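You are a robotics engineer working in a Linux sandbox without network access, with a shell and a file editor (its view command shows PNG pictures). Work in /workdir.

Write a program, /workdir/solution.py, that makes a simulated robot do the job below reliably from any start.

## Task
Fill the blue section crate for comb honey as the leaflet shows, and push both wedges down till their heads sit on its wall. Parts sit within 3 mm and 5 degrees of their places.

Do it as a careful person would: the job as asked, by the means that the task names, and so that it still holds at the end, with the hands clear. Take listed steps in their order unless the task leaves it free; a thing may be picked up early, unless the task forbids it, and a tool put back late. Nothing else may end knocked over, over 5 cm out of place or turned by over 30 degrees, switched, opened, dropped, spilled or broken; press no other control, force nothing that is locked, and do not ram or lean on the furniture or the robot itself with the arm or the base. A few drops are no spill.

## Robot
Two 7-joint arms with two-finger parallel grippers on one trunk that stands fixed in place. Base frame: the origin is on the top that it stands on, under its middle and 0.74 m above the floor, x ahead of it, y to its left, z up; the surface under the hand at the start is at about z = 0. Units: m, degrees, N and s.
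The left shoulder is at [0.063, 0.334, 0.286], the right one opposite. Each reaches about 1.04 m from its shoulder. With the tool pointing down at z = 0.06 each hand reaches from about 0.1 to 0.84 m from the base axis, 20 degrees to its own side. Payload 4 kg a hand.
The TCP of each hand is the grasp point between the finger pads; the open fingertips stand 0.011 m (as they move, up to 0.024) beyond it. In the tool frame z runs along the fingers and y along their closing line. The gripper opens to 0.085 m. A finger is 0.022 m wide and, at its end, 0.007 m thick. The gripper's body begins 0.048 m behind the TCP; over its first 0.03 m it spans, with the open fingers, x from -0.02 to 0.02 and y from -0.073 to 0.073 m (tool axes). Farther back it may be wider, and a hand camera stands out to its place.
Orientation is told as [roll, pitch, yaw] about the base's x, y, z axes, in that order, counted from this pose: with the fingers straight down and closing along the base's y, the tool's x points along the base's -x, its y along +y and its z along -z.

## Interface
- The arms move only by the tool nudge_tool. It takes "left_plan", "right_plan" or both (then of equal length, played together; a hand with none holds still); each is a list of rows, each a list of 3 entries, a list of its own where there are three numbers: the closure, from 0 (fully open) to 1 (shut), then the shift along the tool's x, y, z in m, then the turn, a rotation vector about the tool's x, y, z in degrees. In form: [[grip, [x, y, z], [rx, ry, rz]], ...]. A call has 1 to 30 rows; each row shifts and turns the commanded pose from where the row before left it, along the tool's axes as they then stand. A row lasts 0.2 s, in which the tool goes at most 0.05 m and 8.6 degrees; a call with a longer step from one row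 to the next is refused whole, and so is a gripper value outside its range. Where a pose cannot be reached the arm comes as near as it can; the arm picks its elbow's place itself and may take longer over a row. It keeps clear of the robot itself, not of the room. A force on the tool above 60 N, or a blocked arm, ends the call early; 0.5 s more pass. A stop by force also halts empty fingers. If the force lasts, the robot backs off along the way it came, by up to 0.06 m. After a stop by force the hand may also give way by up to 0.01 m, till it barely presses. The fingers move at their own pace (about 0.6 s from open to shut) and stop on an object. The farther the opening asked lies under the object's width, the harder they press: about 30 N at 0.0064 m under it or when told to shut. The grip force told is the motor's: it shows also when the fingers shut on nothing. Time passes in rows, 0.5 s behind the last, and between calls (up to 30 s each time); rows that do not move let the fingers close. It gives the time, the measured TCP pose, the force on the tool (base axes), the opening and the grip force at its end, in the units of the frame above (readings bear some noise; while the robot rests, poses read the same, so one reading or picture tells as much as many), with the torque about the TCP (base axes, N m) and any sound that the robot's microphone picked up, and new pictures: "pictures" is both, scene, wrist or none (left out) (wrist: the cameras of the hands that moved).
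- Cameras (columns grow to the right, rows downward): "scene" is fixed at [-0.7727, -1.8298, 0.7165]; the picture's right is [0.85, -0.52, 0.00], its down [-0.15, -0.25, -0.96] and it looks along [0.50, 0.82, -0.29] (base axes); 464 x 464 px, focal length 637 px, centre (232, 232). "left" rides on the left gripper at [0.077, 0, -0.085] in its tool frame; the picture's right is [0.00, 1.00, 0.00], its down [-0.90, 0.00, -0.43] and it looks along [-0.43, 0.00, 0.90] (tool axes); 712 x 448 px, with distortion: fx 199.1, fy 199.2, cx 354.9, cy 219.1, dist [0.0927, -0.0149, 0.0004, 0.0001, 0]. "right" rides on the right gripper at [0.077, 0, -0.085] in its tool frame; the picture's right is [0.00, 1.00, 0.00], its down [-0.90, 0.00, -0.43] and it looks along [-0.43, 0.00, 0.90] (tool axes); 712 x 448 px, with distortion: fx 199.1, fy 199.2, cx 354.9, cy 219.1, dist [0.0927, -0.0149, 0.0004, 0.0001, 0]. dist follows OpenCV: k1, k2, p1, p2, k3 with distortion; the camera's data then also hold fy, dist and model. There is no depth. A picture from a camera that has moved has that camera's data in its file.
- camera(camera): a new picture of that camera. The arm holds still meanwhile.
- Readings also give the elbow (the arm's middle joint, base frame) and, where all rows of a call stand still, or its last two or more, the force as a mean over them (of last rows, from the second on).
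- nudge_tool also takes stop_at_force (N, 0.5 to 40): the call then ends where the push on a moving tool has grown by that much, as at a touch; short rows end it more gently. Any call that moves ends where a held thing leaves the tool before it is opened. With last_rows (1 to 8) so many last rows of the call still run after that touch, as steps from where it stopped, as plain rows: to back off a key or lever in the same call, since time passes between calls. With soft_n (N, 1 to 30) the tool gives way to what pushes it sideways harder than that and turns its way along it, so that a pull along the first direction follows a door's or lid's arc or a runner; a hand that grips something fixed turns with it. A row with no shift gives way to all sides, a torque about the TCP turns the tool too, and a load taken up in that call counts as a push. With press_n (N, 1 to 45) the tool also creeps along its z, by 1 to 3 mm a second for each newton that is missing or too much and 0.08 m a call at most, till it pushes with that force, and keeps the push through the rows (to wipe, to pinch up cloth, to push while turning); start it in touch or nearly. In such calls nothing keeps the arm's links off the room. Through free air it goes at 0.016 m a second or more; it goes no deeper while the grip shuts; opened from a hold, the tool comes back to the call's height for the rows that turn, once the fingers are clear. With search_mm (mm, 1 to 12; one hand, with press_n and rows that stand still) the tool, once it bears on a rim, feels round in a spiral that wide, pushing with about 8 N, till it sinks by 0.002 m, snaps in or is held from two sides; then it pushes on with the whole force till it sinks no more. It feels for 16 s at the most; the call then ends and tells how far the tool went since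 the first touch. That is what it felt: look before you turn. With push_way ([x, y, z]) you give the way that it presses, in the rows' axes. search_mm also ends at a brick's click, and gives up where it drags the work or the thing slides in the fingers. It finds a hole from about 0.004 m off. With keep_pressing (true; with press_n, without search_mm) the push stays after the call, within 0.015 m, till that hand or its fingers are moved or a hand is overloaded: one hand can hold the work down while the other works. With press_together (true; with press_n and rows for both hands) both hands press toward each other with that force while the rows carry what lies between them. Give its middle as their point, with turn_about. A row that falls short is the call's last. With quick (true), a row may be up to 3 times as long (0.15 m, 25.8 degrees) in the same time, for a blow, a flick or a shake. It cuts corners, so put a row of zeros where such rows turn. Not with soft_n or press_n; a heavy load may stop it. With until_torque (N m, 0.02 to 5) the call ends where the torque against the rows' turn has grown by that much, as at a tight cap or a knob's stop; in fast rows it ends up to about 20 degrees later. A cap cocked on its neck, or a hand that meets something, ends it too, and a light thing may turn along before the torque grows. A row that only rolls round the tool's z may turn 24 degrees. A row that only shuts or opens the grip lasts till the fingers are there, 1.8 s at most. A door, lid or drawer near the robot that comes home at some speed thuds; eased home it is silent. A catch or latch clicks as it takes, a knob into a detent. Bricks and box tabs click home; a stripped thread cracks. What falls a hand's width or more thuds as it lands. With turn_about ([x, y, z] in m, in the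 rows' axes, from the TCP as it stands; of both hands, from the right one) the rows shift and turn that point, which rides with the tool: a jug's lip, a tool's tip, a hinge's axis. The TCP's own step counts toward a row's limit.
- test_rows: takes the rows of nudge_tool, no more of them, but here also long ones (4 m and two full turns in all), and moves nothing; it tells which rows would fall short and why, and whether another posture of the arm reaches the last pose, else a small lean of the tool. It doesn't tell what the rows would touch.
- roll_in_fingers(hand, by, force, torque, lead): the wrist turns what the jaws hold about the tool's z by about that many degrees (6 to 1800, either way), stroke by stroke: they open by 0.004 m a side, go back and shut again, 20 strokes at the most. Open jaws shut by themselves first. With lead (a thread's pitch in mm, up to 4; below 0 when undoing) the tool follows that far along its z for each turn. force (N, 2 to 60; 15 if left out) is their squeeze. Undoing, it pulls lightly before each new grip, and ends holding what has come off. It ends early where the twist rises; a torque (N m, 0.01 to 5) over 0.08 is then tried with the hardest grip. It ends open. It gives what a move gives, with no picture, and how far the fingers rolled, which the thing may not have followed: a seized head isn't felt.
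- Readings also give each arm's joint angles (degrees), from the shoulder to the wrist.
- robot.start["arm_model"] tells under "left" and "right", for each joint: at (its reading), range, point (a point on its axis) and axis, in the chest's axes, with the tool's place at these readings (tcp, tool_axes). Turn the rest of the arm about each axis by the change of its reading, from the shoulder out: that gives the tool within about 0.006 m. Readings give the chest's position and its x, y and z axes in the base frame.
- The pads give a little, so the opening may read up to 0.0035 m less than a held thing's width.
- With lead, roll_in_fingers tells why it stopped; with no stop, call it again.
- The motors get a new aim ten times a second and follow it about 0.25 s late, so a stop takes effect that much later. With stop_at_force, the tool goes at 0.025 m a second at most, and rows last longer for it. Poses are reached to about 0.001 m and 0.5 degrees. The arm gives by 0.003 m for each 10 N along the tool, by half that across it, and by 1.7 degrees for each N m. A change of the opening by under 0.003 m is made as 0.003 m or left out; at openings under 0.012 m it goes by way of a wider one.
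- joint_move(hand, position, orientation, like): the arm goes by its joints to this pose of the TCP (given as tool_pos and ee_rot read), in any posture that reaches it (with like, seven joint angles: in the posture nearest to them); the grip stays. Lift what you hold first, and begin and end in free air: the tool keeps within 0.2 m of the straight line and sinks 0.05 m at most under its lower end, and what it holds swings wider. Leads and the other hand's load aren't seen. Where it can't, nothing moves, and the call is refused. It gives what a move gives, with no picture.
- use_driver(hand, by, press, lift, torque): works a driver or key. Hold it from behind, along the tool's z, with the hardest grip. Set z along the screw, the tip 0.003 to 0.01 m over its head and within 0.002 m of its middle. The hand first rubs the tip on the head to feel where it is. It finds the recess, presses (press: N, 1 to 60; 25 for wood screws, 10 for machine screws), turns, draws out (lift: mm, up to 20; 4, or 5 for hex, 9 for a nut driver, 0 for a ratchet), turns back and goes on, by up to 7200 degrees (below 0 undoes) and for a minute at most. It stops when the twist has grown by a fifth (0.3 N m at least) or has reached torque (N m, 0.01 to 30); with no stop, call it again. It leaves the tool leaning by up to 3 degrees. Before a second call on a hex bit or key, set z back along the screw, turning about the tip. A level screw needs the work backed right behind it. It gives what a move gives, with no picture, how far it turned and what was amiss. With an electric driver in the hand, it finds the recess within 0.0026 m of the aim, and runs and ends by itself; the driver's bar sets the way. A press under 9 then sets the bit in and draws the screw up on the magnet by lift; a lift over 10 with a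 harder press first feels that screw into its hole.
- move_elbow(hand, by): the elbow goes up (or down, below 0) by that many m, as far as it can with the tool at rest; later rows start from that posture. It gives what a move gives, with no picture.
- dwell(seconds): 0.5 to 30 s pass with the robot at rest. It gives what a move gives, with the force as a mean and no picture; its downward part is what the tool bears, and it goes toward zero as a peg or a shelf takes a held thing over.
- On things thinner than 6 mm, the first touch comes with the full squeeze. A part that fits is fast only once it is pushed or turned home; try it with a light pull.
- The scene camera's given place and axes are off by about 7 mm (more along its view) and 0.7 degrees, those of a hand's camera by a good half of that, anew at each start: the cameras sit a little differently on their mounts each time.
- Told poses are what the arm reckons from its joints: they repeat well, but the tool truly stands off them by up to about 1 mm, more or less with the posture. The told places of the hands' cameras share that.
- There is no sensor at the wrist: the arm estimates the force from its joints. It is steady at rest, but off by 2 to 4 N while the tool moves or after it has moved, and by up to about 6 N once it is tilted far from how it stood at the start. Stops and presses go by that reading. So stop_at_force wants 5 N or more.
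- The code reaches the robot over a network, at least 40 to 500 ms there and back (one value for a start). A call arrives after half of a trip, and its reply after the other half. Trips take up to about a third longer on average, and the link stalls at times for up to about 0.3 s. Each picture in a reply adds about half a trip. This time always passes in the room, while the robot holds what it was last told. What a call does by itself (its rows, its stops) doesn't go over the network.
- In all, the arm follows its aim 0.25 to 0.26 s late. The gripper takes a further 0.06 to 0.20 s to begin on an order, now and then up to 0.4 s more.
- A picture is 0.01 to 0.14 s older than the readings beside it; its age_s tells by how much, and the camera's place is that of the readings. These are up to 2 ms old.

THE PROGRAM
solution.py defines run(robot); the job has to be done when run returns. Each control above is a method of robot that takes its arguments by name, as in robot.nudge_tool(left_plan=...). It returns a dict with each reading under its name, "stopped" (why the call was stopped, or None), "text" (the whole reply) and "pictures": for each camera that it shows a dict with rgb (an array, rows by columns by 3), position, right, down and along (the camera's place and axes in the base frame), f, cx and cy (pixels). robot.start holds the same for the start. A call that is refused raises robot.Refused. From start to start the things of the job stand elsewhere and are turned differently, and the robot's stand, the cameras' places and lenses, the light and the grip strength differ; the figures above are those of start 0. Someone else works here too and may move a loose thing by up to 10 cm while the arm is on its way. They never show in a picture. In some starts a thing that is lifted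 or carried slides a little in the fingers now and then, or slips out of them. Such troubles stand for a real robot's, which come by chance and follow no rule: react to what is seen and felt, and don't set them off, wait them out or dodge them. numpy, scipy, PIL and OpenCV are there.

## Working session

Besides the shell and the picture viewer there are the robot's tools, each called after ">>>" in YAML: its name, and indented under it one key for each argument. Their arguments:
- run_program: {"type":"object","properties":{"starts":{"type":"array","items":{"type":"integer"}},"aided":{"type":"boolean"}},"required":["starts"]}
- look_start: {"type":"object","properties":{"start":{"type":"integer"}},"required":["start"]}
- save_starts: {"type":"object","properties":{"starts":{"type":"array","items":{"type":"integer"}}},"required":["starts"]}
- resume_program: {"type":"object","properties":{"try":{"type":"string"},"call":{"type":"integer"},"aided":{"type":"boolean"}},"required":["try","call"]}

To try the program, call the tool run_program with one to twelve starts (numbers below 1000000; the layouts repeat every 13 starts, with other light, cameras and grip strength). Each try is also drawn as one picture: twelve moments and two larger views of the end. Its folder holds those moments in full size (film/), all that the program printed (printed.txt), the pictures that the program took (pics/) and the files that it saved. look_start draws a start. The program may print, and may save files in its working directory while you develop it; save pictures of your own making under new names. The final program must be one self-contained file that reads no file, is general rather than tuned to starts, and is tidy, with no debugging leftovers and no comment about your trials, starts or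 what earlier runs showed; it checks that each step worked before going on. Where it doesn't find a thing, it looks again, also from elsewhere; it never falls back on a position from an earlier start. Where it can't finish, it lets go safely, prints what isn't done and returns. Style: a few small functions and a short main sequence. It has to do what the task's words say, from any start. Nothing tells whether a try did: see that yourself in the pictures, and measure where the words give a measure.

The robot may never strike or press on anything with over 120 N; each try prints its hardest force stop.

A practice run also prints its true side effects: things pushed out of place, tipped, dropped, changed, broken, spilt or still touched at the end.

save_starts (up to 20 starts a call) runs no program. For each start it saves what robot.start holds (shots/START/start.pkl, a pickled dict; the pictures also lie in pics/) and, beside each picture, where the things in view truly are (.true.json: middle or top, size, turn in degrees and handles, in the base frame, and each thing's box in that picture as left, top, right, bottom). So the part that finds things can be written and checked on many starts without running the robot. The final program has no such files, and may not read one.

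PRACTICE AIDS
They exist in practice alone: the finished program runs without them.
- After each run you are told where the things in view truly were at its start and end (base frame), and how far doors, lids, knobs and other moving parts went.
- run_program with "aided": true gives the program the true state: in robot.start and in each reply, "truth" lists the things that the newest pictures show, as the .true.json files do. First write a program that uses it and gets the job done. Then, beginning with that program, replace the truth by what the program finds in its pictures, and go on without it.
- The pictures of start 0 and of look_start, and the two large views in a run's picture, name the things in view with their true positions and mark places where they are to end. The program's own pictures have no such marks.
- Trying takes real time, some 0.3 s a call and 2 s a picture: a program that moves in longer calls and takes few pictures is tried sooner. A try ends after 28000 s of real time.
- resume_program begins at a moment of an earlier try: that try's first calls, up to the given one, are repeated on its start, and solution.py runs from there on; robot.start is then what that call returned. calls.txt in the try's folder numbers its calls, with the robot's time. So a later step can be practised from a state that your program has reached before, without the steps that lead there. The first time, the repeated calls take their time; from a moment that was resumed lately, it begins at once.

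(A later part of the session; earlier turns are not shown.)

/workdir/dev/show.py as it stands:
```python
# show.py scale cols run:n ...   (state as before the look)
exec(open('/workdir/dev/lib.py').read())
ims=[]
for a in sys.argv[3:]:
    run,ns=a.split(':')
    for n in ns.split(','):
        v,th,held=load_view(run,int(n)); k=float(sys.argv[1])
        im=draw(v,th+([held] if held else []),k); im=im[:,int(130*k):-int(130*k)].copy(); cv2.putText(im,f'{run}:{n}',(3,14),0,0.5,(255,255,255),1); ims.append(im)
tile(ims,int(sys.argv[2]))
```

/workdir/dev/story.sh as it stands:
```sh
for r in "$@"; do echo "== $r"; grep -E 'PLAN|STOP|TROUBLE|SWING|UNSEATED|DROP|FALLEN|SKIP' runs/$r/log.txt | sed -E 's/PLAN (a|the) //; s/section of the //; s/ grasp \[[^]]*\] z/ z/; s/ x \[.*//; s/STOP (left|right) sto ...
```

```bash
cd /workdir && bash dev/story.sh 018_start4 018_start5 018_start6 018_start8 018_start11
```

```text
== 018_start4
[68] separator [0. 0.011 0.013] w3 left effort 7.2 part [0.18 -0.062 0.011] z [0. 0. -1.]
[102] DROP separator [0.206 -0.276 0.162]
[106] TROUBLE did not fall
[125] STOP(the force on the tool )
[246] FALLEN separator v30 None
[302] FALLEN separator v34 [0.211 -0.076 0.05] up [-0.288 -0.831 0.476] low 0.0016
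[302] stop [-0.065 -0.171 0.109] w74 left effort 3.4 part [0.227 -0.105 0.033] z [0.342 0.94 -0.]
[384] separator [0. 0.011 0.013] w3 left effort 17.7 part [0.352 -0.321 0.111] z [-0.342 0. -0.94]
[444] TROUBLE lost sight of the separator in the hand
[618] FALLEN separator v69 None
[667] FALLEN separator v73 None
[725] FALLEN separator v77 None
[761] FALLEN separator v81 None
[761] TROUBLE can't find the separator
[879] FALLEN separator v94 None
[935] FALLEN separator v98 None
[969] FALLEN separator v102 None
[969] TROUBLE can't find the separator
[987] SKIP the separator
[1039] back row [0.054 0.037 0.005] w48 right effort 8.6 part [0.21 -0.563 -0.] z [-0.342 0. -0.94]
[1078] TROUBLE no room for the right arm
[1181] back row [0.054 0.037 0.005] w48 right effort 8.6 part [0.211 -0.564 -0.] z [-0.342 0. -0.94]
[1222] TROUBLE no room for the right arm
[1261] SKIP a back row
[1325] back row [0.054 0.037 0.005] w48 right effort 10.6 part [0.067 -0.468 -0.] z [0.342 0. -0.94]
[1353] TROUBLE no room for the right arm
[1452] back row [0.054 0.037 0.005] w48 right effort 10.6 part [0.067 -0.468 0.] z [0.342 0. -0.94]
[1480] TROUBLE no room for the right arm
[1518] SKIP a back row
[1583] front row [-0.054 -0.015 0.005] w48 right effort 7.8 part [0.067 -0.467 -0.] z [0.643 0. -0.766]
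[1649] front row [0.054 -0.015 0.005] w48 left effort 1.3 part [0.362 -0.285 -0.001] z [-0.174 0. -0.985]
[1717] follower [0. -0.044 0.005] w10 left effort 3.0 part [0.133 -0.046 0.01] z [0. 0. -1.]
[1816] wedge [-0.065 -0.06 0.023] w24 right effort 3.8 part [0.356 -0.047 0.01] z [0. 0.342 -0.94]
[1883] wedge [0.065 -0.06 0.023] w24 left effort 0.4 part [0.319 -0.106 0.009] z [0. 0. -1.]
[1912] DROP wedge [0.316 -0.109 0.159]
[1915] TROUBLE the wedge slipped out
== 018_start5
[64] separator [0. 0.011 0.013] w3 left effort 2.7 part [0.628 0.498 0.011] z [0. 0. -1.]
[129] back row [0.054 0.037 0.005] w48 left effort 1.0 part [0.35 0.063 -0.] z [0. 0. -1.]
[202] back row [-0.054 0.037 0.005] w48 left effort 0.9 part [0.385 0.251 -0.] z [0. 0. -1.]
[279] front row [0.054 -0.015 0.005] w48 left effort 3.4 part [0.418 -0.05 -0.001] z [0. 0. -1.]
[311] DROP section [0.458 -0.02 0.172]
[314] TROUBLE the section slipped out
[364] front row [0.054 -0.015 0.005] w48 left effort 3.4 part [0.397 0.102 -0.] z [0. 0. -1.]
[427] front row [-0.054 -0.015 0.005] w48 left effort 2.7 part [0.508 0.348 -0.001] z [0. 0. -1.]
[492] follower [0. -0.044 0.005] w10 left effort 0.7 part [0.585 0.524 0.009] z [0. 0. -1.]
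[520] DROP follower [0.643 0.287 0.202]
[523] TROUBLE the follower slipped out
[592] FALLEN follower v119 None
[629] FALLEN follower v123 None
[653] FALLEN follower v127 None
[694] FALLEN follower v131 None
[694] TROUBLE can't find the follower
[771] FALLEN follower v144 None
[807] FALLEN follower v148 None
[833] FALLEN follower v152 None
[874] FALLEN follower v156 None
[874] TROUBLE can't find the follower
[888] SKIP the follower
[930] wedge [-0.065 -0.06 0.023] w24 left effort 0.4 part [0.635 0.373 0.01] z [0. 0. -1.]
[956] DROP wedge [0.629 0.225 0.181]
[959] TROUBLE the wedge slipped out
[1032] FALLEN wedge v180 [0.562 0.311 0.01] up [0.001 -1. 0.003] low 0.0002
[1032] wedge [0.065 -0.06 0.023] w24 left effort 0.3 part [0.696 0.407 0.01] z [0. 0. -1.]
[1095] TROUBLE no arm can bring a wedge in
[1221] SKIP a wedge
== 018_start6
[76] separator [0. 0.011 0.013] w3 left effort 2.8 part [0.261 -0.186 0.01] z [0. 0. -1.]
[113] DROP separator [0.228 -0.163 0.173]
[116] TROUBLE the separator slipped out
[248] FALLEN separator v26 [0.179 -0.14 0.002] up [0.002 -1. -0.003] low 0.0001
[248] stop [0.183 -0.129 0.109] w74 left effort 6.3 part [0.216 -0.14 0.002] z [-0.174 0.985 -0.]
[353] separator [0. 0.011 0.013] w3 left effort 15.0 part [0.319 0.296 0.11] z [0. 0. -1.]
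[398] SWING OFF left [106. 1. 78. 115. -1. 65. -31.] [-4. -5. -7. 2. 5. -0. -5.]
[439] back row [-0.054 0.037 0.005] w48 right effort 6.2 part [0.086 0.209 -0.001] z [0. 0. -1.]
[496] DROP section [0.238 0.058 0.181]
[498] TROUBLE the section slipped out
[621] FALLEN section v67 [0.232 0.053 0.136] up [-0.104 -0.202 0.974] low 0.0732
[621] back row [-0.054 0.037 0.005] w48 right effort 1.6 part [0.243 0.058 0.083] z [0. 0. -1.]
[695] back row [0.054 0.037 0.005] w48 right effort 3.2 part [0.061 0.108 -0.001] z [0. 0. -1.]
[762] front row [0.054 -0.015 0.005] w48 right effort 6.7 part [0.191 0.349 -0.] z [0. 0. -1.]
[825] front row [-0.054 -0.015 0.005] w48 left effort 3.5 part [0.322 0.332 -0.001] z [0. 0. -1.]
[897] follower [0. -0.044 0.005] w10 right effort 1.0 part [0.309 -0.199 0.01] z [0. 0. -1.]
[962] wedge [0.065 -0.06 0.023] w24 left effort 5.7 part [0.105 0.013 0.009] z [0. 0. -1.]
[1004] DROP wedge [0.162 0.033 0.171]
[1006] TROUBLE the wedge slipped out
[1129] wedge [0.065 -0.06 0.023] w24 left effort 5.6 part [0.106 0.012 0.008] z [0. 0. -1.]
[1151] TROUBLE the grip missed the wedge
[1278] FALLEN wedge v177 [0.203 -0.024 0.011] up [-1. -0. 0.003] low -0.0007
[1278] stop [0.406 -0.217 0.012] w20 left effort 5.1 part [0.22 0.014 0.011] z [0.985 -0. -0.174]
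[1371] wedge [-0.065 -0.06 0.023] w20 left effort 14.5 part [0.315 0.534 0.012] z [0.5 -0. -0.866]
[1434] TROUBLE the crate isn't where it was
[1592] wedge [0.065 -0.06 0.023] w20 left effort 17.1 part [0.327 0.533 0.012] z [0.5 0. -0.866]
[1666] wedge [-0.065 -0.06 0.023] w24 left effort 5.2 part [0.098 -0.057 0.009] z [0. 0. -1.]
[1741] TROUBLE no arm can press a wedge
== 018_start8
[74] separator [0. 0.011 0.013] w3 left effort 3.4 part [0.137 0.801 0.009] z [0. 0. -1.]
[140] back row [0.054 0.037 0.005] w48 left effort 12.0 part [0.013 0.203 -0.] z [0.342 0. -0.94]
[237] back row [-0.054 0.037 0.005] w48 left effort 5.4 part [0.009 0.489 -0.001] z [-0.342 0. -0.94]
[276] DROP section [0.09 0.503 0.18]
[278] TROUBLE the section slipped out
[364] back row [-0.054 0.037 0.005] w48 left effort 8.6 part [0.255 0.283 -0.001] z [0.342 0. -0.94]
[450] front row [0.054 -0.015 0.005] w48 left effort 2.8 part [0.326 0.46 -0.001] z [0. 0. -1.]
[528] TROUBLE no arm can bring a front row in
[632] SKIP a front row
[695] follower [0. -0.044 0.005] w10 left effort 1.3 part [0.086 0.801 0.009] z [0. 0. -1.]
[717] DROP follower [0.199 0.654 0.212]
[720] TROUBLE the follower slipped out
[806] FALLEN follower v125 [0.208 0.813 0.107] up [-1. 0. 0.001] low -0.0008
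[806] TROUBLE no arm can bring the follower in
[880] SKIP the follower
[942] wedge [-0.065 -0.06 0.023] w24 left effort 2.3 part [0.339 0.685 0.009] z [0. 0.342 -0.94]
[968] DROP wedge [0.327 0.637 0.165]
[970] TROUBLE the wedge slipped out
[1059] FALLEN wedge v158 [0.286 0.637 0.009] up [0.017 -1. -0.002] low -0.0009
[1059] wedge [0.065 -0.06 0.023] w24 left effort 0.3 part [0.34 0.755 0.009] z [0. 0. -1.]
[1118] stop [0.367 0.237 0.009] w24 left effort 4.6 part [0.326 0.626 0.009] z [-0. 1. 0.]
[1163] STOP(the held thing left th)
[1163] TROUBLE the wedge slipped out
[1169] SKIP a wedge
== 018_start11
[80] separator [0. 0.011 0.013] w3 left effort 7.7 part [0.237 0.569 0.013] z [-0.342 0. -0.94]
[109] DROP separator [0.28 0.434 0.173]
[111] TROUBLE the separator slipped out
[204] FALLEN separator v26 None
[204] FALLEN wedge v26 None
[244] FALLEN separator v30 None
[244] FALLEN wedge v30 None
[312] FALLEN separator v34 None
[312] FALLEN wedge v34 None
[360] FALLEN separator v38 None
[360] FALLEN wedge v38 None
[433] FALLEN separator v42 None
[433] FALLEN wedge v42 None
[433] TROUBLE can't find the separator and the wedge
[544] FALLEN separator v55 None
[544] FALLEN wedge v55 None
[605] FALLEN separator v59 None
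[605] FALLEN wedge v59 None
[650] FALLEN separator v63 None
[650] FALLEN wedge v63 None
[723] FALLEN separator v67 None
[723] FALLEN wedge v67 [0.293 -0.373 0.018] up [-0.99 0.142 -0.008] low 0.0044
[723] TROUBLE can't find the separator
[835] FALLEN separator v80 None
[887] FALLEN separator v84 None
[920] FALLEN separator v88 None
[981] FALLEN separator v92 None
[981] TROUBLE can't find the separator
[999] SKIP the separator
[1054] back row [0.054 0.037 0.005] w48 right effort 6.7 part [0.389 0.33 -0.] z [0.342 0. -0.94]
[1096] DROP section [0.319 0.332 0.165]
[1099] TROUBLE the section slipped out
[1195] FALLEN section v116 [0.076 0.192 0.054] up [-0.008 -0.004 1.] low -0.0009
[1195] back row [0.054 0.037 0.005] w48 right effort 6.6 part [0.076 0.192 -0.] z [-0.5 0. -0.866]
[1297] TROUBLE the section doesn't go in
[1302] TROUBLE no room for the right arm
[1399] FALLEN section v155 None
[1452] FALLEN section v159 [0.229 0.026 0.054] up [0.005 -0.002 1.] low -0.0006
[1452] FALLEN section v159 [0.229 0.026 0.054] up [0.006 -0.002 1.] low -0.0008
[1452] back row [0.054 0.037 0.005] w48 right effort 6.7 part [0.229 0.026 -0.] z [-0.174 0. -0.985]
[1516] STOP(the force on the tool )
[1538] TROUBLE the crate isn't where it was
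[1648] back row [0.054 0.037 0.005] w48 right effort 6.8 part [0.23 0.026 -0.] z [0. 0. -1.]
[1719] TROUBLE the crate isn't where it was
[1758] SKIP a back row
[1824] back row [0.054 0.037 0.005] w48 right effort 6.9 part [0.231 0.027 -0.] z [-0.174 0. -0.985]
[1904] TROUBLE the crate isn't where it was
[2010] back row [0.054 0.037 0.005] w48 right effort 7.1 part [0.232 0.027 -0.] z [-0.174 0. -0.985]
[2076] TROUBLE the crate isn't where it was
[2117] SKIP a back row
```

```bash
cd /workdir && for r in runs/01[2-7]_*; do if grep -q 'held thing left' $r/log.txt 2>/dev/null; then echo "== $r"; grep -B40 -m1 'held thing left' $r/log.txt | grep -E 'PLAN|grip .*N|held thing left|travel|feel' | tail -7 | cut -c1-170; fi; done
```

```text
== runs/013_start0
[451]   grip 21.0 -> 21.2 0.0N
[454]   travel right [-58.  18.   0.  93.  -0.  68. -22.] off [-2.  0. -3. -0.  1.  0. -1.]
[459]   feel True off -0.7 -0.2 0.2 0.1 -0.1 0.1 F [-0.2 -0.7  0.2]
[463]   feel True off 0.3 -0.1 -0.2 -0.3 0.2 -0.0 F [-1.   1.3  0.2]
[464]   grip 2.0 -> 10.0 20.1N
[467]   feel True off 0.1 0.0 0.6 -0.1 0.0 0.0 F [-0.6  1.5 -2. ]
[471]   STOP right stopped (right hand): the held thing left the tool; the commanded pose is now the measured one tool [ 0.305 -0.429  0.278] F [-0.9  0.  -0.3] w 0.0027
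== runs/013_start12
[344]   grip 59.0 -> 58.8 0.0N
[352]   travel right [ 73.   8.  -0. 124. -13.  76. -18.] off [-3. -0. -3.  0.  0. -0. -0.]
[358]   feel True off 0.4 -0.0 0.3 -0.0 -0.4 -0.1 F [-1.6  0.9  0.6]
[362]   feel True off -1.0 -0.1 0.2 0.1 0.1 0.3 F [-3.4  1.2  0.5]
[363]   grip 40.0 -> 48.0 31.1N
[366]   feel True off 0.5 0.7 0.3 -0.0 -0.0 0.0 F [-2.1  2.6 -1.5]
[372]   STOP right stopped (right hand): the held thing left the tool; the commanded pose is now the measured one tool [ 0.093 -0.159  0.379] F [-3.3 -0.4  1.5] w 0.04
== runs/016_start0
[736]   grip 31.0 -> 31.2 0.1N
[743]   travel right [-81.  13.   0. 118.  -5.  69. -12.] off [ 3.  0.  3.  0. -0.  0.  1.]
[750]   feel True off 0.6 0.4 -0.2 0.3 -0.2 0.3 F [-0.3  1.2  0.7]
[755]   feel True off -0.4 0.3 1.3 -0.2 0.1 -0.3 F [ 0.7  0.6 -0.7]
[756]   grip 12.0 -> 20.0 29.9N
[760]   feel True off -0.1 0.1 -0.9 0.0 -0.0 0.0 F [-0.8  1.3 -1.3]
[768]   STOP right stopped (right hand): the held thing left the tool; the commanded pose is now the measured one tool [ 0.256 -0.55   0.219] F [ 0.3  0.3 -0.7] w 0.012
== runs/016_start12
[342]   grip 59.0 -> 58.8 0.0N
[346]   travel right [  32.    3.   -0.  125.   11.   70. -153.] off [-6.  0. -6.  0.  0. -0. -0.]
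[352]   feel True off -0.2 -0.3 -0.8 -0.1 -0.0 -0.2 F [-0.9  1.8 -0.2]
[355]   feel True off 0.5 0.4 0.1 -0.1 -0.0 -0.2 F [-0.6  1.1  0.9]
[357]   grip 40.0 -> 47.6 31.2N
[360]   feel True off -0.3 0.2 0.9 -0.0 0.5 0.1 F [-3.2  0.5 -0.1]
[364]   STOP right stopped (right hand): the held thing left the tool; the commanded pose is now the measured one tool [ 0.335 -0.442  0.235] F [-1.8  1.   0. ] w 0.04
== runs/016_start17
[963]   grip 35.0 -> 34.8 0.1N
[970]   travel right [ 36.  23.  -0. 100. -10.  62. -62.] off [-2.  0. -2. -0.  1.  0. -0.]
[976]   feel True off 0.2 0.1 0.3 0.3 -0.1 0.2 F [ 0.3 -0.9 -0.2]
[980]   feel True off 0.1 -0.2 0.5 -0.2 0.1 -0.3 F [-1.  -0.3 -0.4]
[982]   grip 16.0 -> 24.0 34.8N
[985]   feel True off -0.8 0.0 0.3 0.1 0.0 -0.0 F [-0.6  0.   0.3]
[991]   STOP right stopped (right hand): the held thing left the tool; the commanded pose is now the measured one tool [ 0.338 -0.259  0.214] F [-0.7 -0.4 -0.2] w 0.0155
== runs/016_start22
[548]   travel right [-90.  -1.  -0. 102.  -0.  80.  -0.] off [ 7. -0.  7.  0.  0. -0.  0.]
[549]   grip 21.0 -> 21.7 0.1N
[555]   travel left [ 81.  12.  -0. 103.  -0.  65.  12.] off [ 0. -0.  1.  0. -0. -0.  0.]
[561]   feel True off -0.4 -0.6 0.1 0.2 -0.2 -0.1 F [-0.2 -0.5 -1. ]
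[565]   feel True off -0.4 0.0 0.3 -0.2 -0.1 -0.0 F [-1.3  0.1 -0.4]
[566]   grip 2.0 -> 9.9 28.8N
[568]   STOP left stopped in row 10 (left hand): the held thing left the tool; the commanded pose is now the measured one tool [ 0.118 -0.039  0.186] F [-1.1  0.2 -1. ] w
== runs/017_start11
[369] PLAN a section of the front row [ 0.054 -0.015] right effort 2.0 part [ 0.076  0.193 -0.   ] grasp [-0.042  0.     0.107] z [ 0.  0. -1.] x [-1.  0.  0.] real 430 c
[371]   grip 59.0 -> 59.3 0.1N
[380]   travel right [  85.   29.   -0.   85.   -0.   66. -139.] off [-1.  0. -1. -0.  0.  0. -1.]
[386]   feel True off -0.3 -0.4 0.5 -0.0 0.1 -0.1 F [-0.8  1.7  0.2]
[389]   feel True off 0.5 0.3 0.9 0.1 0.2 -0.1 F [0.2 0.9 0.7]
[391]   grip 40.0 -> 48.0 23.5N
[393]   STOP right stopped in row 12 (right hand): the held thing left the tool; the commanded pose is now the measured one tool [0.101 0.159 0.163] F [-0.8  0.  -1.3] w 
== runs/017_start8
[449] PLAN the follower [ 0.    -0.044] left effort 1.1 part [0.087 0.801 0.01 ] grasp [0.    0.    0.135] z [ 0.  0. -1.] x [ 1. -0.  0.] real 670 cpu 49 MB 242
[451]   grip 21.0 -> 20.8 0.1N
[453]   travel left [-87.  25.   0.  85.   0.  71.  -4.] off [ 1.  0.  2.  0. -1. -0.  1.]
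[458]   feel True off -0.1 0.0 0.0 -0.2 -0.2 0.0 F [-0.3  0.3  1.6]
[461]   feel True off -0.9 0.3 0.7 0.1 -0.1 0.1 F [ 0.4  0.2 -0.4]
[463]   grip 2.0 -> 9.9 21.4N
[465]   STOP left stopped in row 9 (left hand): the held thing left the tool; the commanded pose is now the measured one tool [0.087 0.8   0.186] F [-0.6  0.4 -1.1] w 0.0
```

```bash
cd /workdir && bash dev/story.sh 018_start0 018_start2 018_start9; ls runs/018_start0 | head -20
```

```text
== 018_start0
[71] separator [0. 0.011 0.013] w3 right effort 8.7 part [0.238 -0.698 0.009] z [0.342 0. -0.94]
[105] STOP(the held thing left th)
[105] TROUBLE the separator slipped out
[207] FALLEN separator v26 [0.207 -0.376 0.073] up [-0.372 -0.013 0.928] low -0.0020
[207] separator [0. 0.011 0.013] w3 right effort 9.6 part [0.208 -0.389 0.038] z [0.5 0. -0.866]
[272] back row [-0.054 0.037 0.005] w48 right effort 13.4 part [0.01 -0.211 -0.001] z [-0.342 0. -0.94]
[375] back row [0.054 0.037 0.005] w48 left effort 9.8 part [0.094 -0.151 -0.] z [-0.342 0. -0.94]
[444] front row [-0.054 -0.015 0.005] w48 right effort 5.2 part [0.283 -0.156 -0.001] z [0. 0. -1.]
[486] DROP section [0.307 -0.315 0.171]
[489] TROUBLE the section slipped out
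[595] FALLEN section v89 [0.366 -0.298 0.057] up [0.001 0.534 0.846] low -0.0012
[595] front row [0.054 -0.015 0.005] w48 left effort 3.7 part [0.191 -0.138 -0.] z [-0.174 0. -0.985]
[670] stop [0.333 -0.199 0.001] w3 left effort 9.9 part [0.337 -0.296 0.012] z [-0. -0.643 -0.766]
[749] front row [-0.054 -0.015 0.005] w48 right effort 4.6 part [0.413 -0.038 0.] z [0. 0. -1.]
[749] TROUBLE no free way for the left arm
[763] TROUBLE the left arm stopped short: None
[837] front row [-0.054 -0.015 0.005] w48 right effort 4.6 part [0.413 -0.039 -0.] z [0. 0. -1.]
[913] follower [0. -0.044 0.005] w10 right effort 5.4 part [0.288 -0.689 0.009] z [0.174 0. -0.985]
[944] DROP follower [0.308 -0.625 0.198]
[947] TROUBLE the follower slipped out
[1010] follower [0. -0.044 0.005] w10 right effort 4.8 part [0.311 -0.617 -0.] z [0.174 0. -0.985]
[1084] wedge [0.065 -0.06 0.023] w20 right effort 10.1 part [0.122 -0.542 0.01] z [-0.342 0. -0.94]
[1122] DROP wedge [0.144 -0.559 0.165]
[1125] TROUBLE the wedge slipped out
[1202] FALLEN wedge v186 [0.133 -0.494 0.018] up [0.985 0. -0.175] low -0.0007
[1202] wedge [-0.065 -0.06 0.023] w24 right effort 3.9 part [0.118 -0.612 0.01] z [0. 0. -1.]
[1278] TROUBLE lost sight of the wedge in the hand
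[1339] STOP(the force on the tool )
[1440] FALLEN wedge v217 [0.185 -0.662 0.011] up [-1. -0.011 -0.004] low -0.0009
[1440] TROUBLE no arm can bring a wedge in
[1517] SKIP a wedge
[1570] TROUBLE no arm can bring a wedge in
[1635] SKIP a wedge
== 018_start2
[87] separator [0. 0.011 0.013] w3 left effort 5.6 part [0.178 0.804 0.011] z [-0.174 0. -0.985]
[178] back row [-0.054 0.037 0.005] w48 left effort 8.8 part [0.055 0.167 0.] z [0.5 0. -0.866]
[294] back row [0.054 0.037 0.005] w48 left effort 3.4 part [0.344 0.485 0.] z [-0.174 0. -0.985]
[344] DROP section [0.302 0.504 0.184]
[348] TROUBLE the section slipped out
[454] FALLEN section v58 [0.393 0.484 0.023] up [-0. 1. 0.002] low -0.0008
[454] back row [0.054 0.037 0.005] w48 left effort 4.5 part [0.351 0.272 -0.001] z [0.174 0. -0.985]
[556] front row [-0.054 -0.015 0.005] w48 right effort 5.7 part [0.196 0.231 -0.] z [0.5 0. -0.866]
[642] stop [-0.389 -0.133 0.108] w3 left effort 10.6 part [0.392 0.43 0.023] z [-0. -0.766 0.643]
[704] STOP(the held thing left th)
[704] TROUBLE the section slipped out
[712] SKIP a front row
[787] follower [0. -0.044 0.005] w10 left effort 2.5 part [0.126 0.808 0.01] z [-0.174 0. -0.985]
[813] DROP follower [0.22 0.706 0.205]
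[816] TROUBLE the follower slipped out
[886] follower [0. -0.044 0.005] w10 left effort 2.3 part [0.22 0.697 0.] z [-0.174 0. -0.985]
[972] wedge [-0.065 -0.06 0.023] w24 left effort 2.3 part [0.365 0.649 0.01] z [0. 0.174 -0.985]
[1060] wedge [0.065 -0.06 0.023] w24 left effort 0.3 part [0.37 0.719 0.01] z [0. 0. -1.]
[1096] DROP wedge [0.304 0.568 0.167]
[1099] TROUBLE the wedge slipped out
[1198] FALLEN wedge v159 [0.295 0.566 0.041] up [-0.002 -0.149 0.989] low -0.0001
[1198] wedge [0.065 -0.06 0.023] w24 left effort 2.4 part [0.301 0.566 0.] z [0. 0.174 -0.985]
== 018_start9
[77] separator [0. 0.011 0.013] w3 left effort 3.2 part [0.168 -0.041 0.011] z [0. 0. -1.]
[151] back row [0.054 0.037 0.005] w48 right effort 6.5 part [0.269 -0.461 0.] z [0.5 0. -0.866]
[232] back row [-0.054 0.037 0.005] w48 right effort 3.8 part [0.082 -0.575 0.] z [0.174 0. -0.985]
[315] front row [-0.054 -0.015 0.005] w48 right effort 3.9 part [0.363 -0.462 0.] z [0.174 0. -0.985]
[356] DROP section [0.346 -0.313 0.197]
[359] TROUBLE the section slipped out
[467] FALLEN section v76 [0.343 -0.309 0.167] up [0.001 0.001 1.] low 0.1126
[467] front row [-0.054 -0.015 0.005] w48 right effort 3.7 part [0.343 -0.309 0.113] z [-0.174 0. -0.985]
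[541] front row [0.054 -0.015 0.005] w48 right effort 11.0 part [0.069 -0.461 -0.] z [0.342 0. -0.94]
[623] follower [0. -0.044 0.005] w10 left effort 2.2 part [0.118 -0.038 0.01] z [0. 0. -1.]
[654] DROP follower [0.137 -0.078 0.195]
[657] TROUBLE the follower slipped out
[724] follower [0. -0.044 0.005] w56 left effort 9.9 part [0.153 -0.071 0.013] z [0. 0.5 -0.866]
[793] wedge [0.065 -0.06 0.023] w24 left effort 3.4 part [0.281 -0.138 0.01] z [0. 0.342 -0.94]
[838] STOP(the held thing left th)
[838] TROUBLE the wedge slipped out
[953] FALLEN wedge v150 [0.213 -0.201 0.041] up [0.005 -0.154 0.988] low -0.0001
[953] wedge [-0.065 -0.06 0.023] w24 left effort 2.8 part [0.212 -0.195 0.] z [0. 0.174 -0.985]
[977] STOP(the force on the tool )
[977] TROUBLE the hand met something at the wedge
[1050] wedge [-0.065 -0.06 0.023] w24 left effort 5.2 part [0.212 -0.195 0.] z [0. 0.643 -0.766]
[1109] wedge [0.065 -0.06 0.023] w24 left effort 3.4 part [0.27 -0.07 0.01] z [0. 0.342 -0.94]
[1138] DROP wedge [0.262 -0.099 0.168]
[1141] TROUBLE the wedge slipped out
[1255] FALLEN wedge v188 [0.217 -0.038 0.012] up [1. -0.009 0.004] low 0.0001
[1255] TROUBLE no arm can bring a wedge in
[1374] SKIP a wedge
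calls.txt
film
film.png
log.txt
pics
printed.txt
solution.py
v000.pkl
v001.pkl
v002.pkl
v003.pkl
v004.pkl
v005.pkl
v006.pkl
v007.pkl
v008.pkl
v009.pkl
v010.pkl
v011.pkl
v012.pkl
```

```bash
cd /workdir && awk -F'[][]' '$2>=642 && $2<=712' runs/018_start2/log.txt | cut -c1-190; echo; awk -F'[][]' '$2>=1118 && $2<=1170' runs/018_start8/log.txt | cut -c1-190
```

```text
[642]   v89+ sec 0.78 at -54.3 -14.6 4.3 -0.2 0.1 0.1 moved 0.2 0.5 -0.5 -0.2 0.1 0.1 | cra 0.79 
[642]   v89+ sec 0.77 at -54.3 -14.6 4.3 -0.2 0.0 0.1 moved 0.2 0.5 -0.5 -0.2 0.1 0.1 | cra 0.79 
[642] SEATED section 0.2 0.4 -0.7 -0.2 0.1 0.1
[642] PLAN a stop [-0.389 -0.133  0.108] w3 left effort 10.6 part [0.392 0.43  0.023] grasp [-0.052  0.029  0.039] z [-0.    -0.766  0.643] x [-0.    -0.643 -0.766] real 875 cpu 83 MB 429
[668]   travel right [-90.  -1.  -0. 102.  -0.  80.  -0.] off [11. -0. 11.  0.  0. -0. -0.]
[670]   grip 14.0 -> 14.0 0.0N
[679]   travel left [  9.  29.  -0. 116.  51.  55.  45.] off [-0.  0. -0. -0.  0.  0. -1.]
[680]   v91 sec 0.78 moved -0.5 0.1 -0.2 0.1 0.0 0.0
[680]   v91 sec 0.78 moved -0.5 0.1 -0.2 0.1 0.0 0.0
[685]   feel True off 0.4 0.3 -0.5 0.1 -0.1 0.0 F [0.2 0.9 1.7]
[687]   v92 sec 0.77 moved -0.2 0.3 0.3 -0.0 -0.0 -0.0
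[687]   v92 sec 0.77 moved -0.2 0.3 0.3 -0.0 -0.0 -0.0
[690]   feel True off -0.1 0.4 0.2 0.1 0.0 0.0 F [0.3 1.2 0.1]
[692]   grip -5.0 -> 3.2 34.1N
[695]   feel True off 0.5 -0.0 0.4 -0.1 0.1 -0.1 F [-1.3 -0.7 -2.2]
[704]   STOP left stopped (left hand): the held thing left the tool; the commanded pose is now the measured one tool [0.397 0.034 0.179] F [-0.7 -1.1  1.9] w 0.0
[704]   TEXT stopped (left hand): the held thing left the tool; the commanded pose is now the measured one
[704] TROUBLE the section slipped out
[706]   grip 5.0 -> 6.0 0.1N
[708]   feel True off 0.2 0.0 -0.2 -0.1 -0.0 0.1 F [-2.7 -0.5 -0.7]
[711]   feel True off -0.1 -0.2 0.1 -0.1 0.1 0.1 F [-3.1 -2.5 -0.6]
[712]   feel True off 0.1 -0.1 -0.1 0.0 -0.0 -0.0 F [ 0.7  0.6 -0.9]
[712] SKIP a section of the front row
[712] STOCK

[1118]   v169+ wed 0.73 at 65.0 -57.4 22.3 -0.0 -0.0 0.4 moved -0.1 1.9 -0.7 -0.0 0.0 0.3 | cra 0.78 
[1118]   v169+ wed 0.73 at 65.0 -57.4 22.3 -0.0 -0.0 0.4 moved -0.1 2.0 -0.7 -0.0 -0.0 0.3 | cra 0.78 
[1118] SEATED wedge 0.0 2.1 -0.7 -0.0 -0.0 0.4
[1118] PLAN a stop [0.367 0.237 0.009] w24 left effort 4.6 part [0.326 0.626 0.009] grasp [-0.    -0.02   0.037] z [-0.  1.  0.] x [ 0. -0. -1.] real 1468 cpu 115 MB 471
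[1136]   travel right [-90.  -1.  -0. 102.  -0.  80.  -0.] off [15. -0. 15.  0.  0.  0.  0.]
[1137]   grip 35.0 -> 34.8 0.2N
[1138]   travel left [-53.  22.   0. 114.   0.  43.  68.] off [-0.  0. -0. -0. -0.  0.  0.]
[1140]   v171 wed 0.81 moved 0.4 0.2 0.3 -0.0 0.2 0.0
[1140]   v171 wed 0.81 moved 0.3 0.2 0.3 -0.0 0.2 0.0
[1144]   feel True off -0.1 -0.1 -0.3 0.0 -0.0 -0.2 F [-0.4  0.1  0.4]
[1145]   v172 wed 0.75 moved -0.3 0.4 0.6 -0.0 0.0 -0.0
[1145]   v172 wed 0.75 moved -0.3 0.1 0.1 -0.0 0.0 -0.0
[1147]   feel True off -0.1 0.1 0.2 -0.0 -0.0 0.2 F [-0.3  0.1  1.7]
[1148]   grip 16.0 -> 23.9 23.8N
[1151]   feel True off 0.2 -0.8 0.0 0.0 0.0 0.0 F [ 0.1 -0.1 -2.2]
[1163]   STOP left stopped (left hand): the held thing left the tool; the commanded pose is now the measured one tool [0.076 0.958 0.143] F [-1.1  0.5 -0.8] w 0.0156
[1163]   TEXT heard: thud
[1163]   TEXT stopped (left hand): the held thing left the tool; the commanded pose is now the measured one
[1163] TROUBLE the wedge slipped out
[1168]   feel True off -2.0 -0.0 1.3 0.0 -0.1 0.1 F [-0.2 -0.1 -1.8]
[1169]   feel True off 0.2 -0.9 0.3 0.0 -0.1 0.0 F [-1.3 -0.8  2.4]
[1169] SKIP a wedge
[1169] STOCK
```

View /workdir/runs/018_start6/film.png

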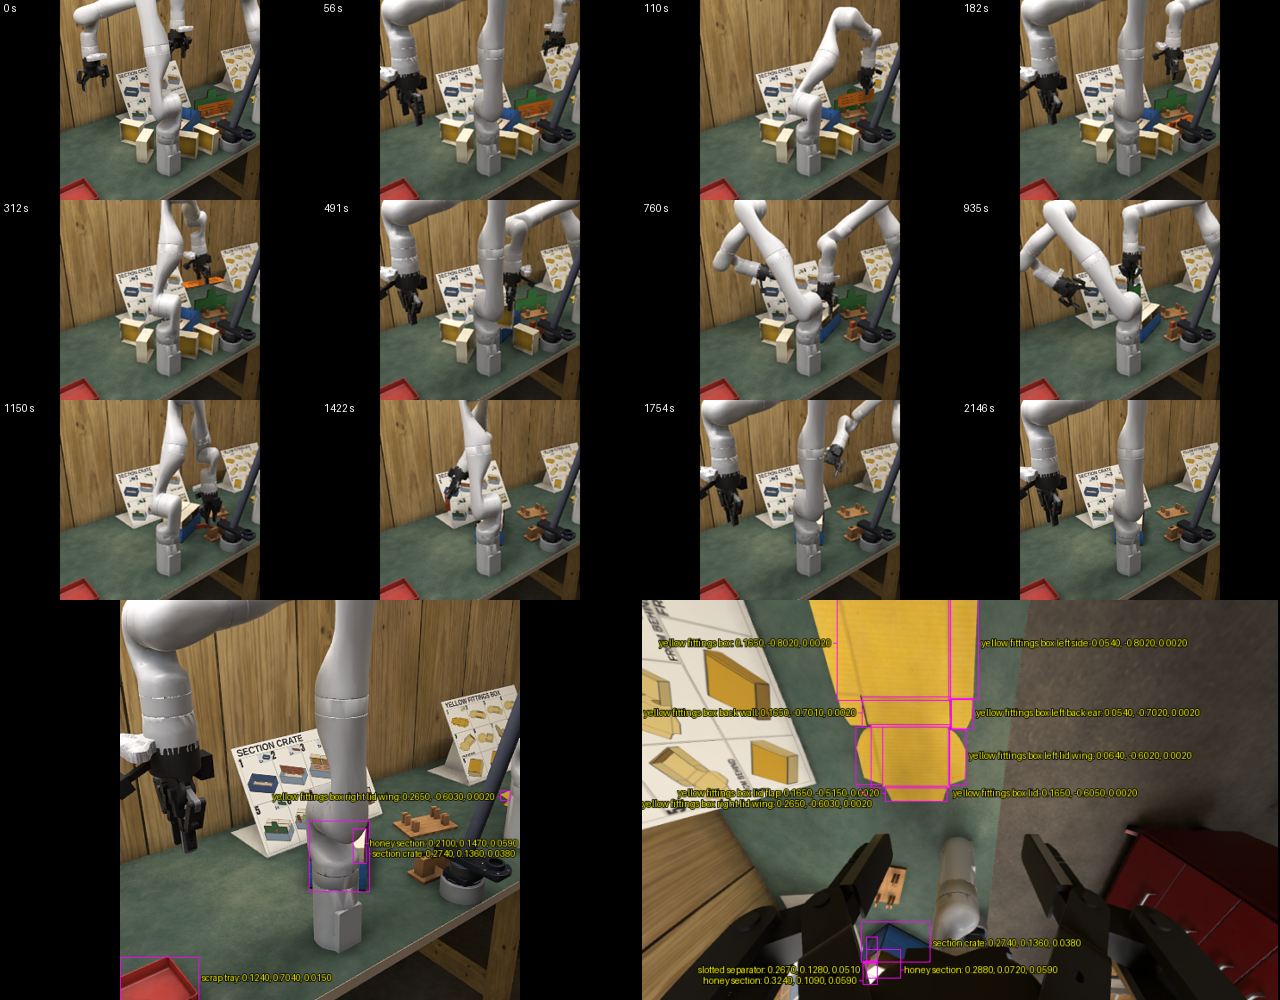

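```bash
cd /workdir && awk -F'[][]' '$2>=1004 && $2<=1160' runs/018_start6/log.txt | cut -c1-330 | grep -v travel;  awk -F'[][]' '$2>=1270 && $2<=1440' runs/018_start6/log.txt | cut -c1-200 | grep -v travel
```

```text
[1004] DROP wedge [0.162 0.033 0.171]
[1005]   TEXT heard: thud
[1006] TROUBLE the wedge slipped out
[1009]   feel True off -0.1 -0.4 -0.3 -0.1 -0.0 0.0 F [ 0.4  0.8 -1.8]
[1010]   feel True off -0.1 -0.2 0.1 -0.1 0.0 -0.0 F [ 2.2 -0.7  0.3]
[1010] STOCK
[1129]   stock: crate [ 0.267  0.076 -0.   ] 112 | wedge rack [ 0.1   -0.022 -0.   ] 84 | wedge [ 0.099 -0.057  0.009] -96 | board rack [ 0.286 -0.193 -0.001] -105 | wedge [0.106 0.012 0.008] -93
[1129] PLAN a wedge [ 0.065 -0.06   0.023] w24 left effort 5.6 part [0.106 0.012 0.008] grasp [0.   0.   0.08] z [ 0.  0. -1.] x [0. 1. 0.] real 1583 cpu 148 MB 502
[1132]   grip 35.0 -> 34.8 0.0N
[1142]   v163 wed 0.52 moved -0.8 -1.9 -0.1 -0.0 0.0 -2.8
[1142]   v163 wed 0.52 moved -1.5 -1.9 -0.1 0.0 0.0 -5.2
[1142]   v163 wed 0.35 moved 0.8 1.5 0.1 0.0 -0.0 -1.7
[1142]   v163 wed 0.52 moved -1.2 6.0 -0.1 -0.0 0.0 -3.9
[1142]   v163 wed 0.43 moved -3.2 9.4 0.0 0.0 -0.0 -2.9
[1142]   v163 wed 0.41 moved 2.0 9.7 0.1 0.0 0.0 -0.9
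[1142]   v163 wed 0.46 moved 0.2 -0.9 -6.9 2.2 -1.0 -2.5
[1147]   feel True off 1.0 0.5 0.1 0.1 0.2 -0.2 F [ 0.3 -0.2  2. ]
[1148]   v164 wed 0.39 moved -0.6 -2.2 -0.1 -0.0 0.0 -2.3
[1148]   v164 wed 0.41 moved -7.5 8.5 -0.0 0.0 0.0 -1.9
[1148]   v164 wed 0.46 moved -6.5 5.2 0.2 0.0 0.0 -9.0
[1148]   v164 wed 0.44 moved -6.7 20.4 -0.0 0.0 0.0 -8.1
[1148]   v164 wed 0.48 moved -0.2 11.3 0.0 -0.0 -0.0 11.9
[1148]   v164 wed 0.48 moved -0.0 10.0 -0.0 0.0 0.0 -10.7
[1148]   v164 wed 0.51 moved 3.0 6.0 16.4 -4.9 -4.2 0.3
[1150]   feel True off 0.0 0.0 -0.3 -0.2 -0.2 0.0 F [-1.2  1.3  1. ]
[1151]   grip 16.0 -> 15.6 0.1N
[1151] TROUBLE the grip missed the wedge
[1159]   feel True off 0.7 0.9 -0.6 -0.0 0.0 0.0 F [ 0.7  0.1 -2.1]
[1160]   feel True off 0.0 -0.3 0.0 -0.1 0.0 -0.1 F [ 3.3 -0.1 -1.2]
[1160] STOCK
[1278] FALLEN wedge v177 [ 0.203 -0.024  0.011] up [-1.    -0.     0.003] low -0.0007
[1278]   stock: crate [ 0.267  0.077 -0.001] 112 | wedge rack [ 0.1   -0.022 -0.   ] 84 | wedge [ 0.099 -0.057  0.009] -96 | board rack [ 0.286 -0.193 -0.001] -105 | wedge [0.22  0.014 0.011] -118 TIL
[1278] PLAN a stop [ 0.406 -0.217  0.012] w20 left effort 5.1 part [0.22  0.014 0.011] grasp [-0.017  0.     0.071] z [ 0.985 -0.    -0.174] x [ 0.174 -0.     0.985] real 1767 cpu 172 MB 502
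[1300]   grip 31.0 -> 30.7 0.1N
[1312]   v178 wed 0.76 moved 0.4 -0.1 -0.4 0.0 0.0 0.0
[1312]   v178 wed 0.76 moved 0.4 -0.1 -0.4 0.0 0.0 0.0
[1316]   feel True off -0.1 0.1 0.4 -0.1 0.3 0.2 F [ 0.7 -0.7  0.2]
[1318]   v179 wed 0.72 moved 0.5 -0.4 -0.4 -0.3 0.0 0.0
[1318]   v179 wed 0.72 moved 0.5 -0.4 -0.4 -0.3 0.0 0.0
[1320]   feel True off -0.1 0.1 0.9 -0.0 -0.3 -0.0 F [1.1 2.  2. ]
[1322]   grip 12.0 -> 20.0 41.8N
[1325]   feel True off -0.1 -0.5 -0.3 -0.0 0.1 -0.0 F [-0.8  1.7 -0.1]
[1337]   grip 85.0 -> 85.3 0.1N
[1353]   v180+ wed 0.68 at 405.9 -217.6 122.8 -10.1 89.1 9.8 moved -0.1 -0.1 -0.1 0.1 -0.1 -0.0 | cra 0.10 
[1353]   v180+ wed 0.69 at 405.8 -217.4 123.3 -10.1 89.1 9.8 moved -0.5 -0.1 -0.3 0.0 -0.1 -0.0 | cra 0.10 
[1353]   v180+ wed 0.69 at 405.5 -217.5 123.2 -10.1 89.0 9.8 moved -0.3 -0.1 -0.5 0.0 -0.2 -0.0 | cra 0.11 
[1356]   feel True off -0.4 0.4 0.3 0.2 -0.0 0.0 F [0.4 1.3 0.6]
[1358]   v182+ wed 0.68 at 405.5 -217.9 72.4 -120.4 -13.3 -120.5 moved 0.0 -0.0 -0.1 -0.1 0.0 -0.0 | cra 0.00 
[1358]   v182+ wed 0.67 at 405.1 -218.0 72.4 -120.7 -13.3 -120.3 moved 0.0 -0.0 -0.5 -0.0 0.3 -0.0 | cra 0.00 
[1358]   v182+ wed 0.67 at 405.1 -218.0 72.3 -120.7 -13.3 -120.3 moved 0.1 -0.0 -0.5 -0.0 0.2 -0.0 | cra 0.00 
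[1360]   feel True off -0.3 -0.1 0.9 0.2 -0.0 -0.0 F [-0.1  0.8  0.9]
[1361]   v184+ wed 0.68 at 405.3 -217.3 49.1 -120.4 -13.4 -120.4 moved 0.0 0.0 -0.0 -0.1 0.0 -0.0 | cra 0.00 
[1361]   v184+ wed 0.68 at 405.2 -217.3 49.0 -120.6 -13.4 -120.3 moved 0.0 0.0 -0.2 -0.0 0.1 -0.0 | cra 0.00 
[1361]   v184+ wed 0.68 at 405.2 -217.3 49.0 -120.5 -13.4 -120.3 moved 0.1 -0.0 -0.2 -0.0 0.1 -0.0 | cra 0.00 
[1364]   feel True off 0.4 -0.2 0.7 -0.1 -0.5 -0.1 F [ 1.2 -0.8  2.1]
[1365]   v186+ wed 0.69 at 406.0 -217.3 22.5 -121.0 -13.7 -120.1 moved -0.0 0.0 0.1 -0.0 -0.0 -0.0 | cra 0.00 
[1365]   v186+ wed 0.70 at 406.4 -217.2 22.8 -121.1 -13.7 -120.1 moved -0.3 0.0 0.5 -0.0 0.0 -0.0 | cra 0.00 
[1365]   v186+ wed 0.69 at 406.4 -217.2 22.7 -121.0 -13.7 -120.1 moved -0.2 0.0 0.5 -0.0 -0.0 -0.0 | cra 0.00 
[1366]   feel True off -0.2 -0.3 -0.2 0.0 0.2 -0.0 F [ 1.6 -0.6  0.2]
[1368]   grip 25.0 -> 24.7 0.2N
[1370]   feel True off 0.2 -0.3 0.1 -0.0 0.1 -0.0 F [-0.2  0.2 -3.5]
[1371] PLAN a wedge [-0.065 -0.06   0.023] w20 left effort 14.5 part [0.315 0.534 0.012] grasp [-0.013  0.     0.087] z [ 0.5   -0.    -0.866] x [-0.866  0.    -0.5  ] real 1892 cpu 176 MB 502
[1388]   grip 31.0 -> 30.7 0.1N
[1401]   v188 wed 0.75 moved 0.2 0.8 -0.4 0.2 0.0 0.0
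[1401]   v188 wed 0.75 moved 0.2 0.8 -0.4 0.2 0.0 -0.0
[1405]   feel True off -0.8 -0.4 0.2 0.1 0.1 -0.1 F [0.6 0.5 0.8]
[1406]   v189 wed 0.73 moved 0.6 0.0 -0.3 0.1 0.1 0.0
[1406]   v189 wed 0.72 moved 0.6 0.0 -0.3 0.1 0.1 0.0
[1408]   feel True off 1.2 -0.8 -0.1 -0.3 -0.4 -0.0 F [ 1.6 -1.1  4.3]
[1410]   grip 12.0 -> 20.0 42.0N
[1414]   feel True off -0.5 0.1 0.1 0.2 0.4 -0.1 F [ 0.4  0.3 -2.8]
[1426]   grip 85.0 -> 85.3 0.0N
[1434]   v190+ cra 0.26 moved 0.8 -0.8 -0.8 -0.0 -0.1 -0.5
[1434]   v190+ cra 0.26 moved 3.2 1.6 0.6 0.1 0.0 1.2
[1434]   v190+ cra 0.25 moved 1.5 -2.6 1.0 -0.1 -0.0 1.1
[1434]   v190+ cra 0.26 moved 4.1 5.4 1.1 0.0 -0.0 3.2
[1434]   v190+ cra 0.28 moved 1.1 1.2 1.7 0.0 -0.1 3.3
[1434]   v190+ cra 0.26 moved 4.8 0.2 -0.1 0.1 -0.1 -0.2
[1434] TROUBLE the crate isn't where it was
[1437]   feel True off -0.5 -0.0 -0.6 0.0 -0.0 0.0 F [ 0.   2.2 -1.8]
```

```bash
cd /workdir && awk -F'[][]' '$2>=1405 && $2<=1600' runs/018_start6/log.txt | grep -E 'travel|SWING|stock|STOP|PLAN' | cut -c1-250; grep -nE '^ *[0-9]+.* 14[0-3][0-9]\.' runs/018_start6/calls.txt | cut -c1-250 | head -30; head -3 runs/018_start6/calls.txt; OMP_NUM_THREADS=1 python dev/show.py 1 2 018_start6:189,190,191,188
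```

```text
[1425]   travel left [52. 42. -0. 72.  8. 96. 15.] off [-1.  0. -1. -0.  1.  0. -1.]
[1432]   travel right [-12.   9.   0. 133. -45.  68. -95.] off [-0. -0. -0.  0.  0. -0.  0.]
[1443]   travel right [-90.  -1.  -0. 102.  -0.  80.  -0.] off [ 4. -0.  4.  0.  0. -0.  0.]
[1456]   travel left [-84.  50.   0.  96. -35.  87. 159.] off [-1.  0. -2. -0.  1. -1. -1.]
[1471]   travel right [  61.   53.    0.  101. -144.   54. -115.] off [-2.  0. -3. -0. -0. -1.  2.]
[1515]   travel left [-90.  -1.  -0. 102.  -0.  80.   0.] off [ 7. -0.  7.  0.  0. -0. -0.]
[1530]   travel right [-90.  -1.  -0. 102.  -0.  80.  -0.] off [16. -1. 16.  1.  1. -0. -0.]
[1536]   travel left [  0.  -1.   0. 103.   0.  78.   0.] off [-34.   1. -34.  -1.   0.  -0.   0.]
[1541]   travel left [ 30.  -1.   0. 103.   0.  78.   0.] off [-48.   1. -47.  -1.   0.  -0.   0.]
[1547]   travel left [ 60.  -1.  -0. 103.  -0.  78.   0.] off [-62.   1. -61.  -1.   0.  -0.   1.]
[1553]   travel left [90. 21. -0. 86.  0. 73.  0.] off [-2.  0. -3. -0.  1.  0. -1.]
[1565]   travel left [-90.  -1.  -0. 102.  -0.  80.   0.] off [ 5. -0.  6.  0. -0.  0.  0.]
[1572]   travel right [ 30.   1.   0. 111.  -0.  68.  -0.] off [-14.   0. -14.  -0.   1.   0.  -0.]
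[1576]   travel right [ 60.   1.  -0. 111.   0.  68.  -0.] off [-10.   0. -11.  -0.   1.   0.  -1.]
[1580]   travel right [90. 19. -0. 79.  0. 82. -0.] off [-2.  0. -3. -0.  1.  0. -1.]
[1592]   travel right [-90.  -1.  -0. 102.  -0.  80.  -0.] off [ 5. -0.  5.  0.  0. -0.  0.]
[1592]   stock: wedge rack [ 0.1   -0.022 -0.   ] 84 | wedge [ 0.098 -0.057  0.009] -96 | board rack [ 0.285 -0.193 -0.001] -105 | wedge [0.327 0.533 0.012] -58 TILT 90 | crate [ 0.273  0.135 -0.   ] 136
[1592] PLAN a wedge [ 0.065 -0.06   0.023] w20 left effort 17.1 part [0.327 0.533 0.012] grasp [-0.012  0.     0.09 ] z [ 0.5    0.    -0.866] x [-0.866  0.    -0.5  ] real 2165 cpu 191 MB 502
697:697 1400.7 s dwell
698:698 1400.9 s camera
699:699 1405.0 s nudge_tool
700:700 1406.2 s dwell
701:701 1406.3 s camera
702:702 1408.5 s nudge_tool
703:703 1410.2 s nudge_tool
704:704 1413.5 s nudge_tool
705:705 1414.5 s nudge_tool
706:706 1421.8 s joint_move
707:707 1424.8 s joint_move
708:708 1425.7 s nudge_tool
709:709 1429.1 s joint_move
710:710 1432.3 s joint_move
711:711 1433.5 s dwell
712:712 1433.6 s camera
713:713 1433.9 s camera
714:714 1436.6 s nudge_tool
715:715 1439.9 s joint_move
1 2.2 s nudge_tool
2 3.0 s nudge_tool
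3 11.7 s joint_move
```

View /tmp/m.png

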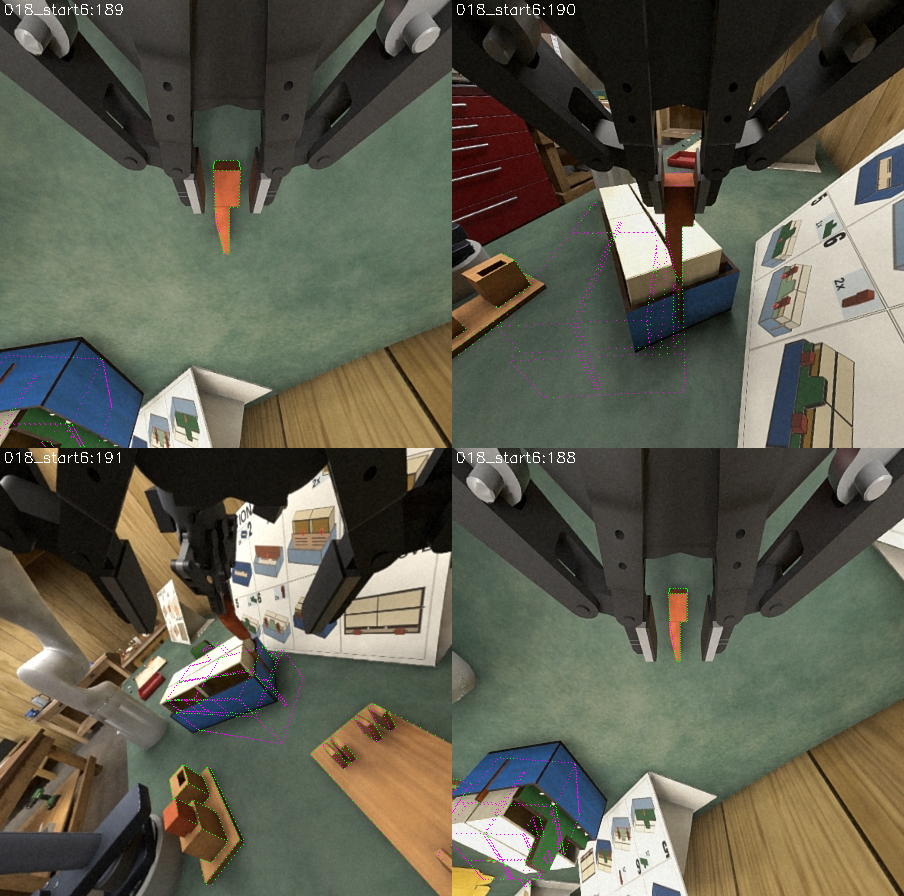

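```bash
cd /workdir && awk -F'[][]' '$2>=1278 && $2<=1401' runs/018_start6/log.txt | grep -E 'travel|SWING|STOP|TEXT' | cut -c1-250; awk '$2>1278 && $2<1402' runs/018_start6/calls.txt | tr '\n' ';' | sed 's/nudge_tool/n/g; s/joint_move/J/g; s/ s / /g'; OMP_NUM_THREADS=1 python dev/show.py 1 3 018_start6:178,179,180,181,186,187
```

```text
[1278]   travel right [-90.  -1.  -0. 102.  -0.  80.  -0.] off [ 7. -0.  7.  0.  0. -0. -0.]
[1311]   travel left [ 76.  30.   0. 102.   7.  56.  34.] off [-0.  0. -0. -0.  0.  0. -0.]
[1336]   travel left [-59.  21.  -0. 118. -13.  46. -57.] off [ 0. -0.  0.  0. -0. -0.  0.]
[1352]   travel right [  61.   53.   -0.  100. -144.   54. -115.] off [-2.  0. -3. -0. -0. -1.  2.]
[1387]   travel right [-90.  -1.  -0. 102.  -0.  80.  -0.] off [ 9. -0.  9.  0.  0.  0. -0.]
[1400]   travel left [-84.  50.   0.  96. -35.  87. 159.] off [-1.  0. -2. -0.  1. -0. -1.]
649 1299.9 n;650 1301.2 J;651 1305.5 J;652 1309.8 J;653 1310.9 J;654 1312.1 dwell;655 1312.2 camera;656 1316.4 n;657 1317.5 dwell;658 1317.7 camera;659 1319.9 n;660 1321.6 n;661 1324.6 n;662 1325.7 n;663 1327.4 J;664 1328.6 J;665 1331.3 J;666 1335.8 J;667 1337.3 n;668 1340.4 J;669 1343.5 J;670 1348.7 J;671 1351.9 J;672 1353.1 dwell;673 1353.2 camera;674 1353.5 camera;675 1356.5 n;676 1357.7 dwell;677 1357.8 camera;678 1358.1 camera;679 1360.0 n;680 1361.1 dwell;681 1361.2 camera;682 1361.5 camera;683 1363.6 n;684 1364.7 dwell;685 1364.9 camera;686 1365.1 camera;687 1366.4 n;688 1367.9 n;689 1370.0 n;690 1371.0 n;691 1376.2 J;692 1380.6 J;693 1383.4 J;694 1386.9 J;695 1388.1 n;696 1399.6 J;697 1400.7 dwell;698 1400.9 camera;
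```

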